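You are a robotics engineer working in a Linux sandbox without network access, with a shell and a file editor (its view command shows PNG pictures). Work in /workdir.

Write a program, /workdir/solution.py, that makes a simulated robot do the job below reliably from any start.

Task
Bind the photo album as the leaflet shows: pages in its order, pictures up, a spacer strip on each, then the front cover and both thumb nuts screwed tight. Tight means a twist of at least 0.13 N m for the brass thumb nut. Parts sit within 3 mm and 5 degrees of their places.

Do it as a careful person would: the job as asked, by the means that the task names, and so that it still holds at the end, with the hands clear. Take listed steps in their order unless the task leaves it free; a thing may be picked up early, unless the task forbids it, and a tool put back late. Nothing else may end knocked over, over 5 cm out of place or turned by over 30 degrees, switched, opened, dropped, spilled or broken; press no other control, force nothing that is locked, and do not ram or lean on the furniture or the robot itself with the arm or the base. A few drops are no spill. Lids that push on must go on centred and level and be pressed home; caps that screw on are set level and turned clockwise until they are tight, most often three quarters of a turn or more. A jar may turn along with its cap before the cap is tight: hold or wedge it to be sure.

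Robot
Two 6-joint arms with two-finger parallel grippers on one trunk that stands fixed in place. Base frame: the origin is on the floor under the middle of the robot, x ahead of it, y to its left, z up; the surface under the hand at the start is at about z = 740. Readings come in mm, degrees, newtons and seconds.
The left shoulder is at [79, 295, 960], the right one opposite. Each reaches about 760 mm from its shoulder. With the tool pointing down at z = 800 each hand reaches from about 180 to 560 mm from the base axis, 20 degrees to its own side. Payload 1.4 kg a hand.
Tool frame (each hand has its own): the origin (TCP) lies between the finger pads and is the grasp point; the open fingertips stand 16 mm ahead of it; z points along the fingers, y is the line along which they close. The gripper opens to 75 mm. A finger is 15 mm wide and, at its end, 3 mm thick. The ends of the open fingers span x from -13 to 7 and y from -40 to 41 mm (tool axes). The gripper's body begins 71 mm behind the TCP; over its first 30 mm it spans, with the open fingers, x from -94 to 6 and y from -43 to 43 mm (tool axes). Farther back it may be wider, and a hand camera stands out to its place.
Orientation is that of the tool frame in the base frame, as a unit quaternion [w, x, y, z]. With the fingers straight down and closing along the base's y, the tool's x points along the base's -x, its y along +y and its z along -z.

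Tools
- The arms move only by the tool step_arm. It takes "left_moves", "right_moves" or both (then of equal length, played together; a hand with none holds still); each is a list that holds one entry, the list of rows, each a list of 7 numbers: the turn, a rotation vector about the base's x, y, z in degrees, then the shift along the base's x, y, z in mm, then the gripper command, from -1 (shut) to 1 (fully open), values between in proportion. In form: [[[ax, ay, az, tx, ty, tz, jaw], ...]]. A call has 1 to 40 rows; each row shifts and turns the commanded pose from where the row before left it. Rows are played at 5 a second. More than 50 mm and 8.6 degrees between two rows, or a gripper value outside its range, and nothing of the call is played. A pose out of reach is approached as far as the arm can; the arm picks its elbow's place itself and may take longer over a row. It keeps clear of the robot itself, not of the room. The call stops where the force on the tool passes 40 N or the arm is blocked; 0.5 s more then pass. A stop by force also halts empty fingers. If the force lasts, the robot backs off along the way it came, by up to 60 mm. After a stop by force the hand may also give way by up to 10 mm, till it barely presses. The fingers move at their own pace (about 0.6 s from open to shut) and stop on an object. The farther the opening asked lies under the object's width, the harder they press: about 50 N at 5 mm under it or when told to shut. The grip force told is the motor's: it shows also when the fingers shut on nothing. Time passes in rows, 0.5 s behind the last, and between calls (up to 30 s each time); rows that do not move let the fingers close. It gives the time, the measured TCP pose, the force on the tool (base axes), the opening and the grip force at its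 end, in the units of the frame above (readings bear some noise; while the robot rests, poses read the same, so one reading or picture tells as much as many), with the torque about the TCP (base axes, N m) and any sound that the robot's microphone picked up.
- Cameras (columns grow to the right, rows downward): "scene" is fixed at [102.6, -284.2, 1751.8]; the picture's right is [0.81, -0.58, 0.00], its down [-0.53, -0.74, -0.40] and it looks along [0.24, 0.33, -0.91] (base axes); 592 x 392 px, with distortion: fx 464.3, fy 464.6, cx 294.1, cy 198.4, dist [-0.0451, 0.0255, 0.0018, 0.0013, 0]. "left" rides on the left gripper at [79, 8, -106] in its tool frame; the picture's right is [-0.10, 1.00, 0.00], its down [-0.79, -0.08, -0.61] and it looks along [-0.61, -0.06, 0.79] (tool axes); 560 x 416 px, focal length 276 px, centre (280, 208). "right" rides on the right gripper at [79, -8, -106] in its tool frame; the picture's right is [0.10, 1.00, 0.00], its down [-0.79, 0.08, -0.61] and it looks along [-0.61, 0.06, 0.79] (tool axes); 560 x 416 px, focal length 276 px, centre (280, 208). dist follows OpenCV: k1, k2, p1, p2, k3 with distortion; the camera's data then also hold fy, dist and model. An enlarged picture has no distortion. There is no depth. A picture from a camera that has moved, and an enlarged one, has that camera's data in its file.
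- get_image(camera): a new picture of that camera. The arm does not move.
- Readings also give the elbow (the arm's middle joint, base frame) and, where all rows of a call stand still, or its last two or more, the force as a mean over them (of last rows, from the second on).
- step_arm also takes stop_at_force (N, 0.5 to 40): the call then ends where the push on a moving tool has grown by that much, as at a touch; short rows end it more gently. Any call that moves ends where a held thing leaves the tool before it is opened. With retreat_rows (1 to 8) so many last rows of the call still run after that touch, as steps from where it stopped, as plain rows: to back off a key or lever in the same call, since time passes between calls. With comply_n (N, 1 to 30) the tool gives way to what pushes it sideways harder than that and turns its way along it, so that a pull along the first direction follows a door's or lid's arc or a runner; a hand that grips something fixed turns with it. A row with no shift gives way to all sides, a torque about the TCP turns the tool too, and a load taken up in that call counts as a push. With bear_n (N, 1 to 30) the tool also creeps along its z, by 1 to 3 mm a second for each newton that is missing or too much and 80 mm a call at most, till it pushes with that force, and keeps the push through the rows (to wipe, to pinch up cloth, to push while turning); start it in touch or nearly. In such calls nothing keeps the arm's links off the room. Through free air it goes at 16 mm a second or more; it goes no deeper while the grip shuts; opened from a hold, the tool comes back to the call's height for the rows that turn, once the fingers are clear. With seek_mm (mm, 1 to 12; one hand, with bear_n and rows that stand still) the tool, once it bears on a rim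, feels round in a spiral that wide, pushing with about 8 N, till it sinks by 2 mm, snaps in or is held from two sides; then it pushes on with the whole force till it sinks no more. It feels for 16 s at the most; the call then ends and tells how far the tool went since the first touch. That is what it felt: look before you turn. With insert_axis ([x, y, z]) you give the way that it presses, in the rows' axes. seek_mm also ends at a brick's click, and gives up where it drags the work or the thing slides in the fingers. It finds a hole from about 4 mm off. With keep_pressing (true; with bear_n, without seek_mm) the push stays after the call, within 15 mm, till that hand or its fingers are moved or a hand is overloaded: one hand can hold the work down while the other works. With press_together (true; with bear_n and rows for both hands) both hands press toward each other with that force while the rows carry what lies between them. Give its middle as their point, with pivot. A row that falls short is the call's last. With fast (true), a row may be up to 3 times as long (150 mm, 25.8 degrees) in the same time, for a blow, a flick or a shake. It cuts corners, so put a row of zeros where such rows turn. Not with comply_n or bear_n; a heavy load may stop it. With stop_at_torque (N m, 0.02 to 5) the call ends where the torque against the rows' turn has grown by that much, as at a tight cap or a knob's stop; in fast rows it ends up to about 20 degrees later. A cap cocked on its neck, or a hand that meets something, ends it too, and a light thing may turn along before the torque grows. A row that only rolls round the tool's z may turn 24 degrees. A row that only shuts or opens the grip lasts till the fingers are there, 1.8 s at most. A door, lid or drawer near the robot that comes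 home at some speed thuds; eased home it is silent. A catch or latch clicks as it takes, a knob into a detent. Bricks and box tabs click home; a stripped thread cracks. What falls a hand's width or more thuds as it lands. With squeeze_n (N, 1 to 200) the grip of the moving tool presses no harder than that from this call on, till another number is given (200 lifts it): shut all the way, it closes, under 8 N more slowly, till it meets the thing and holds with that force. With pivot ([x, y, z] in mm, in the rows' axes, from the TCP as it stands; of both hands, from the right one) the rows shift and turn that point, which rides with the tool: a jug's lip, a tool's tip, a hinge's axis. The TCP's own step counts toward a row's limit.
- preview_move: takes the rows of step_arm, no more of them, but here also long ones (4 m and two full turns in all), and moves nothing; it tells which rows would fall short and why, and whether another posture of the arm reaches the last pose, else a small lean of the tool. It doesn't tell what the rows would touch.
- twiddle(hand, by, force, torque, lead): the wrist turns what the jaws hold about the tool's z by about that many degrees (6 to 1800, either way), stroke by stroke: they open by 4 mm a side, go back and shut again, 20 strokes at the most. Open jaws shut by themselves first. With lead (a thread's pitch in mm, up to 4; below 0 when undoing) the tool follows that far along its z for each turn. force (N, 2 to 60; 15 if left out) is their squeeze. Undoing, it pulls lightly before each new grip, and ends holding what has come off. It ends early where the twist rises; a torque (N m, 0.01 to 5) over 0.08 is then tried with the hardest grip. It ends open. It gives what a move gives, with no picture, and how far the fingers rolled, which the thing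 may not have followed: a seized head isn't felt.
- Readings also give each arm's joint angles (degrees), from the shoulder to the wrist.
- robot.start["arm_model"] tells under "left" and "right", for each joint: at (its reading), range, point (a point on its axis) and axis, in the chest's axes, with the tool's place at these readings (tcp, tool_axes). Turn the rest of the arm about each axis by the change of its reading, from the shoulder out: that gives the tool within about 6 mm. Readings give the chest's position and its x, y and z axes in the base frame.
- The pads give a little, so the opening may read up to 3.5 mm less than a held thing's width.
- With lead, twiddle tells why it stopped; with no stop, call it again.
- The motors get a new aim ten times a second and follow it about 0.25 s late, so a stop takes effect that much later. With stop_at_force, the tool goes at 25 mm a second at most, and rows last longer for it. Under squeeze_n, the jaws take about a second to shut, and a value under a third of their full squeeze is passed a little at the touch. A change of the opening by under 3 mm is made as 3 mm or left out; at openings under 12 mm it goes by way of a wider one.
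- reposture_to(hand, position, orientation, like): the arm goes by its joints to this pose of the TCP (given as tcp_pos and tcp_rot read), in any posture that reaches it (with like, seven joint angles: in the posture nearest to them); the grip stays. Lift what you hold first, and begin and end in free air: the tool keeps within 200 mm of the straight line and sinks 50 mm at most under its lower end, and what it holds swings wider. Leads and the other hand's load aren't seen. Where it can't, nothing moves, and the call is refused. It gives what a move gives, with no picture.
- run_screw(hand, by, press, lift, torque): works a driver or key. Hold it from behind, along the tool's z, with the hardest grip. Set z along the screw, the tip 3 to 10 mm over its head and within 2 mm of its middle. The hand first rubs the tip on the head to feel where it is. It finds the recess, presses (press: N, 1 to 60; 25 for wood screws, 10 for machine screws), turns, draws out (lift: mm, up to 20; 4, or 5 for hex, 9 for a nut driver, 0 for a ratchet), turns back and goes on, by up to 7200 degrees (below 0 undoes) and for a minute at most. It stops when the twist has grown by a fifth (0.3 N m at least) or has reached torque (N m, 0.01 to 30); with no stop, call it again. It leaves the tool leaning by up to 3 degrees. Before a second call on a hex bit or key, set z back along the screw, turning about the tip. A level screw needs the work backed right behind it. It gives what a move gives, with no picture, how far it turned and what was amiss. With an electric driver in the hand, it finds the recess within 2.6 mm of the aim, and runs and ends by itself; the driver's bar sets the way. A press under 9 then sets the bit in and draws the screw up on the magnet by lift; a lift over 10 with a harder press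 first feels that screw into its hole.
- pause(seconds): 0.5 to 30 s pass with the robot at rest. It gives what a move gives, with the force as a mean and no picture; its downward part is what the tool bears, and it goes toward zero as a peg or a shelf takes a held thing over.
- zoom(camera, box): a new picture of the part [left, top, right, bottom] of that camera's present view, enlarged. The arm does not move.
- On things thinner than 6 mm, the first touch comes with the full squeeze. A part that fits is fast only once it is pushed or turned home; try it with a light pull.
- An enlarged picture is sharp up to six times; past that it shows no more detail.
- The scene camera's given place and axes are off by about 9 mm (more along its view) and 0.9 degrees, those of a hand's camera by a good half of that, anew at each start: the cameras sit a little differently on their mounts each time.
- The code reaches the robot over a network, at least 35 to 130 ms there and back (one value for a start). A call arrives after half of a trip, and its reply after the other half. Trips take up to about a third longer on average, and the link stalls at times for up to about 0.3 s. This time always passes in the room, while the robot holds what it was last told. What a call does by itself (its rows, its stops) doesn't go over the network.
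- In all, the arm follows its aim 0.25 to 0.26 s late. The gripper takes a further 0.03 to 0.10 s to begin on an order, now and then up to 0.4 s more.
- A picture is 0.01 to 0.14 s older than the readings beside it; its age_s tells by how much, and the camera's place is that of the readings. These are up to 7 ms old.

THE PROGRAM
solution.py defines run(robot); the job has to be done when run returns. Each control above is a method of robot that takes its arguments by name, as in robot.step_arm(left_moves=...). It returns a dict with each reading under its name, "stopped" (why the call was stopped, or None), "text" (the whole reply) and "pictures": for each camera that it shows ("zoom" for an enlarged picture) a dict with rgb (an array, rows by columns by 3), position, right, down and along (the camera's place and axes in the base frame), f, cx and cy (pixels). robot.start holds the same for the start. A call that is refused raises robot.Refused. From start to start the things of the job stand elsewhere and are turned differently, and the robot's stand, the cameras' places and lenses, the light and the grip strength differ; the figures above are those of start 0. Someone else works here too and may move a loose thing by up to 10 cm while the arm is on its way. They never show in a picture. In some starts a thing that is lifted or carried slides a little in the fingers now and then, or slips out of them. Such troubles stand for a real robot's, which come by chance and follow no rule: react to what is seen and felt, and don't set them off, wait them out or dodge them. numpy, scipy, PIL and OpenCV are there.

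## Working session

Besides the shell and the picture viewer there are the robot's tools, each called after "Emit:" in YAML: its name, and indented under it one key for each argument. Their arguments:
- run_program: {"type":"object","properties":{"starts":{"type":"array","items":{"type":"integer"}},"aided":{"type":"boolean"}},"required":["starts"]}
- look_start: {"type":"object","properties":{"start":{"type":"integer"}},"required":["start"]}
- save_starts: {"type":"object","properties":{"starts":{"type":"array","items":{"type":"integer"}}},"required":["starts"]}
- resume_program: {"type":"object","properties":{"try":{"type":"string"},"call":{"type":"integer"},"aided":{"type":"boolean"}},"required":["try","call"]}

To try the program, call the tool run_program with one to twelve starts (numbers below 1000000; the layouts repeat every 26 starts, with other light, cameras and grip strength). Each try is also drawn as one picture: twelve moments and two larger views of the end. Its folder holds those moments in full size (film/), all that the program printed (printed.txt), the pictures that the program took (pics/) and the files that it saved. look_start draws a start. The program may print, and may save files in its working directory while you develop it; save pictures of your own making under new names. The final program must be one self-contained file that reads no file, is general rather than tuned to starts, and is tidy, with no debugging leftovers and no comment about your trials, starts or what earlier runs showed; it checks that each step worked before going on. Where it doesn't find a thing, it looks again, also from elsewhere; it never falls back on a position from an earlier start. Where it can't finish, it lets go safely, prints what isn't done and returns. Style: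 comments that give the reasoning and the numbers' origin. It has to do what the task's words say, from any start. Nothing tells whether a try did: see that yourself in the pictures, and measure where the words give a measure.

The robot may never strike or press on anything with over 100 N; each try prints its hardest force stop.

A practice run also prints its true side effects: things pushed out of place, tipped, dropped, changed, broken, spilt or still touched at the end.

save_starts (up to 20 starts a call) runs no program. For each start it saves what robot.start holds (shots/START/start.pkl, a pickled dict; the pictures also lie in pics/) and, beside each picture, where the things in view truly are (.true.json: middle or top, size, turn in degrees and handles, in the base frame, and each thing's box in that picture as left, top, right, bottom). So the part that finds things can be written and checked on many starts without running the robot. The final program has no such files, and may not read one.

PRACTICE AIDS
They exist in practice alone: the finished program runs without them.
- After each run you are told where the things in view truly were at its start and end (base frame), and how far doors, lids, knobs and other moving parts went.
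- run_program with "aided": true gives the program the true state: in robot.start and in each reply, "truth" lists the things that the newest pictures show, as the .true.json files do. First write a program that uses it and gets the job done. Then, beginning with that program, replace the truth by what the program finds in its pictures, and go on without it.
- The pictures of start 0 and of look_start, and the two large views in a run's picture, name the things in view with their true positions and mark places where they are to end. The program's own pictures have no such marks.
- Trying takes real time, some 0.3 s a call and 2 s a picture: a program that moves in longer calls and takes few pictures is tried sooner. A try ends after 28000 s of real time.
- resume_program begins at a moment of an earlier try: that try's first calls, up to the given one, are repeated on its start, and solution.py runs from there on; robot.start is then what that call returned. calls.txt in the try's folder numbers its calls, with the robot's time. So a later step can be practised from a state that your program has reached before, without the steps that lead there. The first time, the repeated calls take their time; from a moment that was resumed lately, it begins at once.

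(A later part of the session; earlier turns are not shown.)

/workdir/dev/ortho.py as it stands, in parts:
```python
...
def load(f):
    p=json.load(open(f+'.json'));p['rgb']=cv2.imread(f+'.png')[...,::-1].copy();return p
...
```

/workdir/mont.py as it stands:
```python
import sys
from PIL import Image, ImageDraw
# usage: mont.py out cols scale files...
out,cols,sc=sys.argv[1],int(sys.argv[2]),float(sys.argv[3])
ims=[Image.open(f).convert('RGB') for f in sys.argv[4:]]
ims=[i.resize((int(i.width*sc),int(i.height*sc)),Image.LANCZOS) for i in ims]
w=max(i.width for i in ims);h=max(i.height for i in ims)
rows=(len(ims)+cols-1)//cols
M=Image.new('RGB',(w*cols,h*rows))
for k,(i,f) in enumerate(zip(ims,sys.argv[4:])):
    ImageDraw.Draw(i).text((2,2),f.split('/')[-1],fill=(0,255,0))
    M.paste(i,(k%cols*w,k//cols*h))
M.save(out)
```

View /workdir/v/a.png

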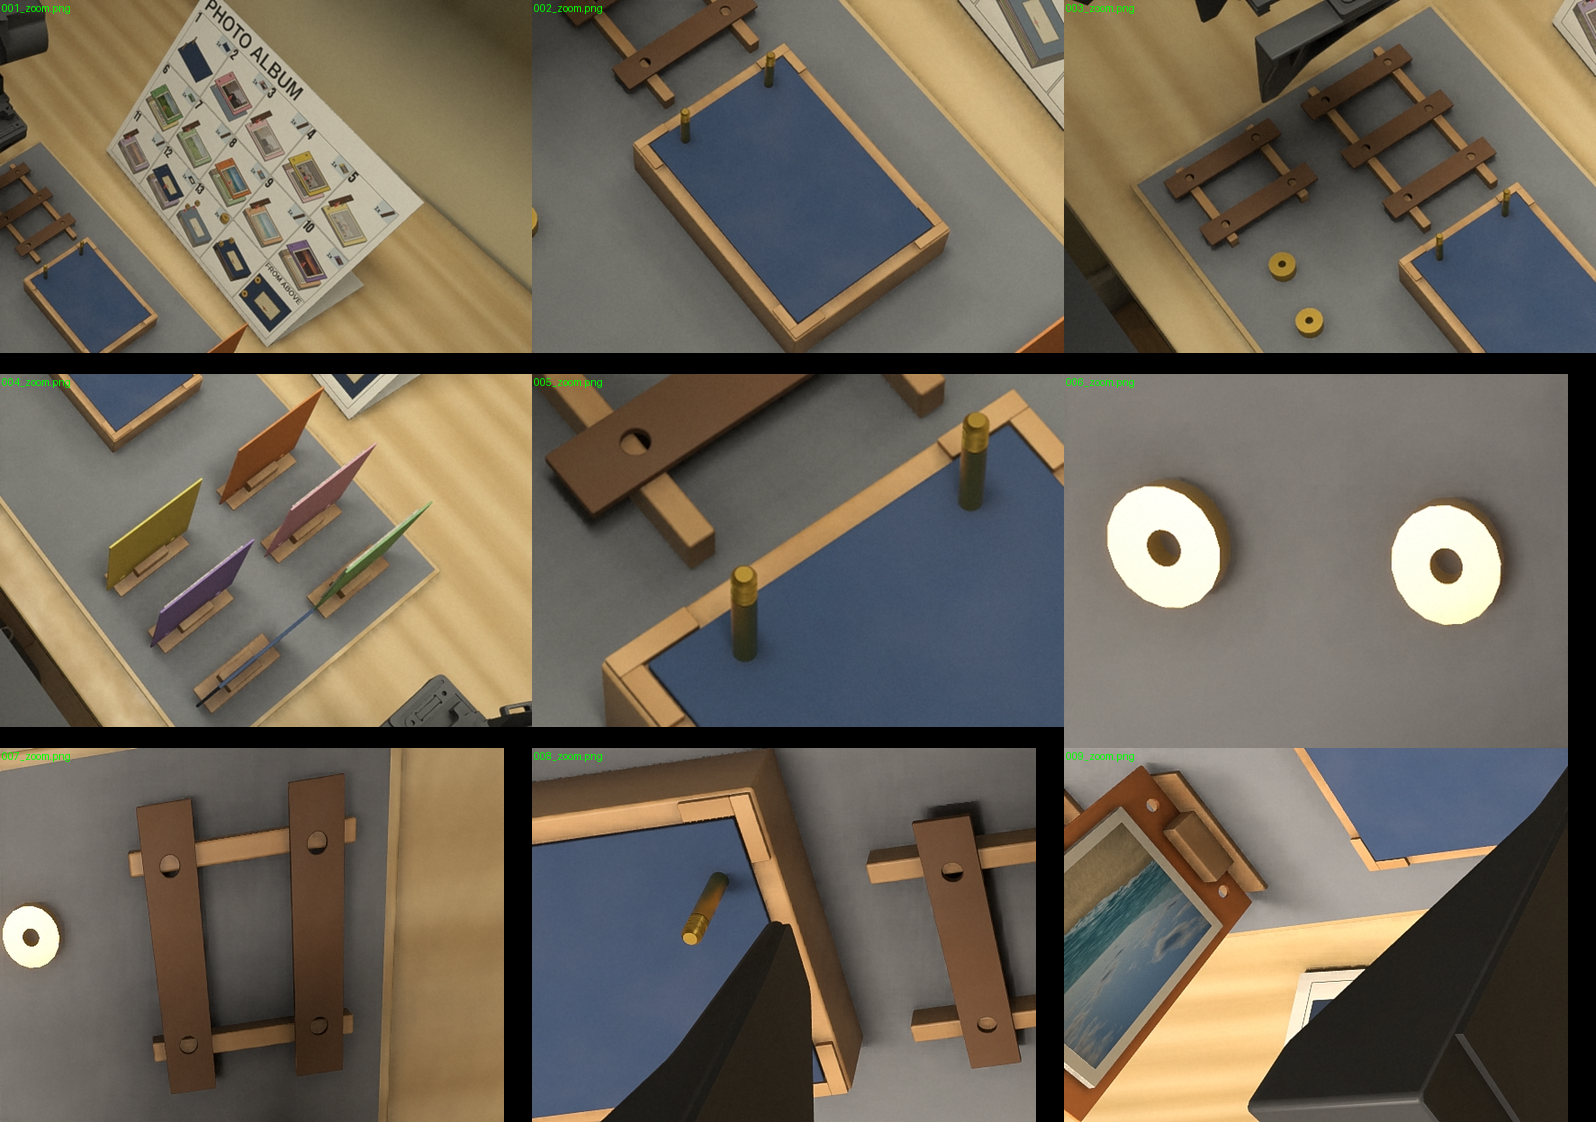

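View /workdir/v/b.png

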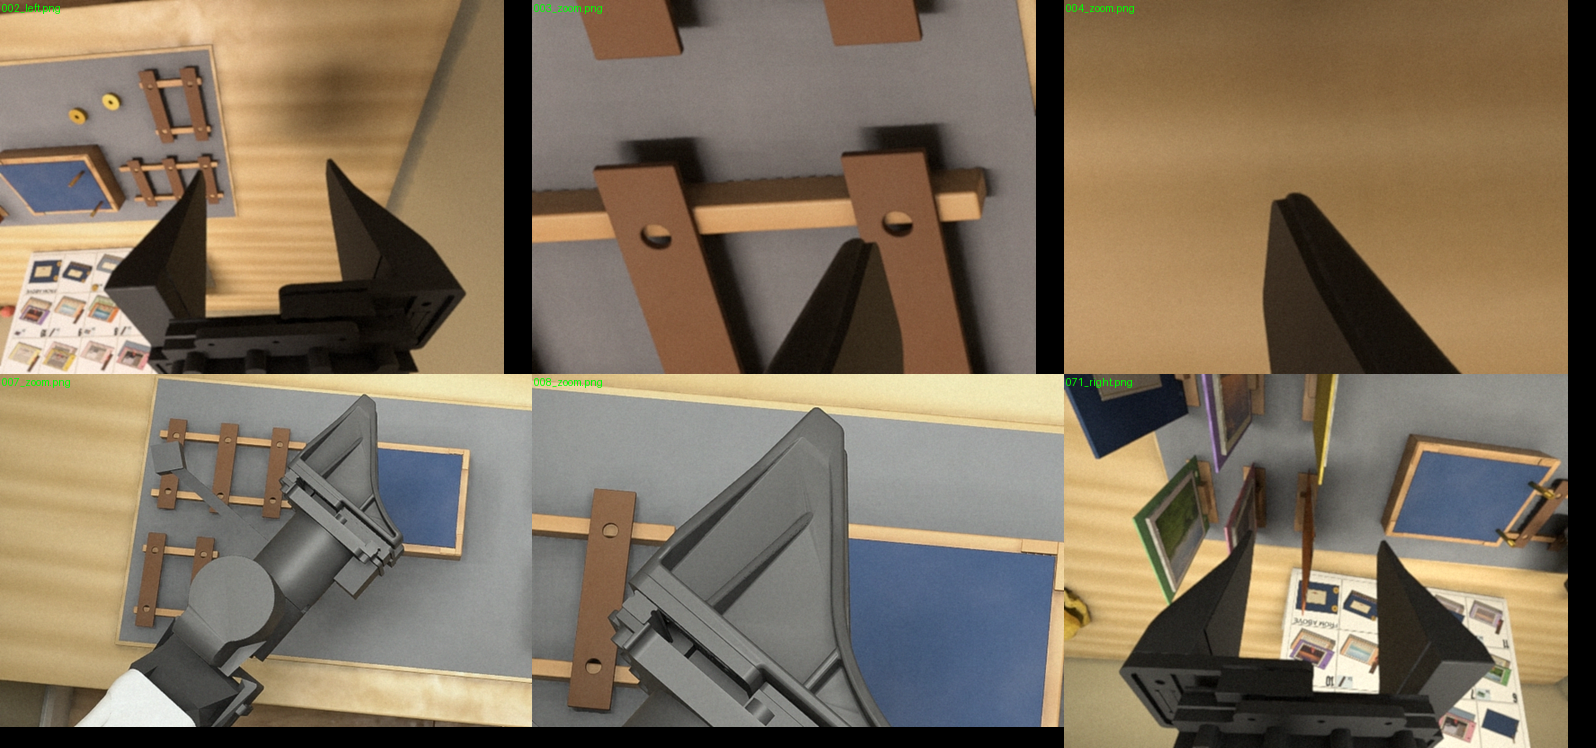

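```bash
cd /workdir/dev && cat > t.py <<'E'
from base import *
st=pickle.load(open('../shots/4/start.pkl','rb'))
print(st['text'][:1500])
for k,v in st['arm_model']['left'].items():print(k,v)
print({k:(v if k!='rgb' else v.shape) for k,v in st['pictures']['scene'].items()})
L=pickle.load(open('../runs/009_start4/log.pkl','rb'))
for p in L:print(p['cam'],p['box'] and np.round(p['box']),p['state']['left_opening'],p['state']['left_joint angles'],p['state']['right_joint angles'])
E
python3 t.py; head -c 1500 ../runs/009_start4/calls.txt; cd ..; python3 mont.py v/a.png 2 1.4 runs/009_start4/pics/002_left.png runs/004_start0/pics/071_right.png runs/009_start4/pics/01[01]_zoom.png
```

```text
time: 0.0
left_tcp_pos: [323.3, 224.4, 995.7]
left_tcp_rot: [-0.001, 0.0, 1.0, -0.003]
left_force: [0.0, 0.2, -0.5]
left_torque: [-0.01, 0.01, 0.02]
left_opening: 75.0
left_gripper_force: 0.1
left_joint angles: [13.6, 9.7, 0.0, 90.5, 79.8, 89.6, 13.6]
left_elbow: [123.0, 284.9, 1220.0]
right_tcp_pos: [278.7, -439.8, 993.2]
right_tcp_rot: [0.001, 0.002, 1.0, -0.006]
right_force: [0.4, -0.4, 0.4]
right_torque: [-0.01, 0.03, 0.02]
right_opening: 75.0
right_gripper_force: 0.1
right_joint angles: [-27.7, 5.3, 0.0, 96.1, 78.3, 90.5, -27.5]
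right_elbow: [99.2, -321.0, 1222.9]
chest position: [-0.1, -0.0, 960.2]
chest axes: [[1.0, 0.0, 0.0], [0.0, 1.0, 0.0], [0.0, 0.0, 1.0]]
at [13.65, 9.73, 0.0, 90.48, 79.81, 89.62, 13.61]
range [[-148.0, 173.0], [-88.0, 118.0], [0.0, 0.0], [2.0, 175.0], [-88.0, 88.0], [2.0, 178.0], [-118.0, 118.0]]
point [[60.0, 300.0, -40.9], [79.4, 295.3, 0.0], [79.4, 295.3, 0.0], [122.8, 284.7, 260.2], [367.4, 225.3, 275.8], [405.8, 216.0, 201.8], [367.3, 225.1, 166.5]]
axis [[0.0, 0.0, -1.0], [0.2359, 0.9718, 0.0], [0.0, 0.0, 0.0], [0.2359, 0.9718, 0.0], [0.2359, 0.9718, 0.0], [0.9718, -0.2359, -0.0005], [0.002, 0.0064, 1.0]]
slides [False, False, False, False, False, False, False]
tcp [323.1, 224.3, 35.6]
tool_axes [[-1.0, 0.0007, 0.002], [0.0007, 1.0, -0.0064], [-0.002, -0.0064, -1.0]]
{'position': array([ 244.4,   -3.9, 1793.9]), 'right': array([ 0.1 , -0.99,  0.  ]), 'down': array([-0.98, -0.1 , -0.19]), 'along': array([ 0.19,  0.02, -0.98]), 'f': 454.1, 'cx': 294.1, 'cy': 198.4, 'fy': 454.3, 'dist': array([-0.05,  0.03,  0.  ,  0.  ,  0.  ]), 'model': 'radial', 'age_s': 0.092, 'rgb': (392, 592, 3)}
left None 75.0 [-17.6, 12.5, 0.0, 86.8, 80.7, 90.1, -17.5] [-27.7, 5.3, 0.0, 96.1, 78.3, 90.6, -27.5]
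left [170 150 250 210] 75.0 [-17.6, 12.5, 0.0, 86.8, 80.7, 90.1, -17.5] [-27.7, 5.3, 0.0, 96.1, 78.3, 90.6, -27.5]
left [330 145 410 205] 75.0 [-17.6, 12.5, 0.0, 86.8, 80.7, 90.1, -17.5] [-27.7, 5.3, 0.0, 96.1, 78.3, 90.6, -27.5]
scene [ 97. 123. 349. 290.] 19.0 [35.3, -0.5, 0.0, 133.7, -42.5, 90.4, -90.0] [-27.7, 5.3, 0.0, 96.1, 78.3, 90.6, -27.5]
scene [213. 125. 318. 194.] 19.0 [35.3, -0.5, 0.0, 133.7, -42.5, 90.4, -90.0] [-27.7, 5.3, 0.0, 96.1, 78.3, 90.6, -27.5]
scene [ 84. 109. 342. 279.] 19.0 [27.2, -3.2, 0.0, 126.0, -32.3, 82.1, -0.5] [-27.7, 5.3, 0.0, 96.1, 78.3, 90.6, -27.5]
scene [203. 111. 310. 182.] 19.0 [27.2, -3.2, 0.0, 126.0, -32.3, 82.1, -0.5] [-27.7, 5.3, 0.0, 96.1, 78.3, 90.6, -27.5]
1 1.8 s step_arm
2 1.9 s get_image
3 2.0 s zoom
4 2.1 s zoom
5 7.5 s step_arm
6 7.6 s zoom
7 7.7 s zoom
8 11.6 s step_arm
9 11.7 s zoom
10 11.8 s zoom
```

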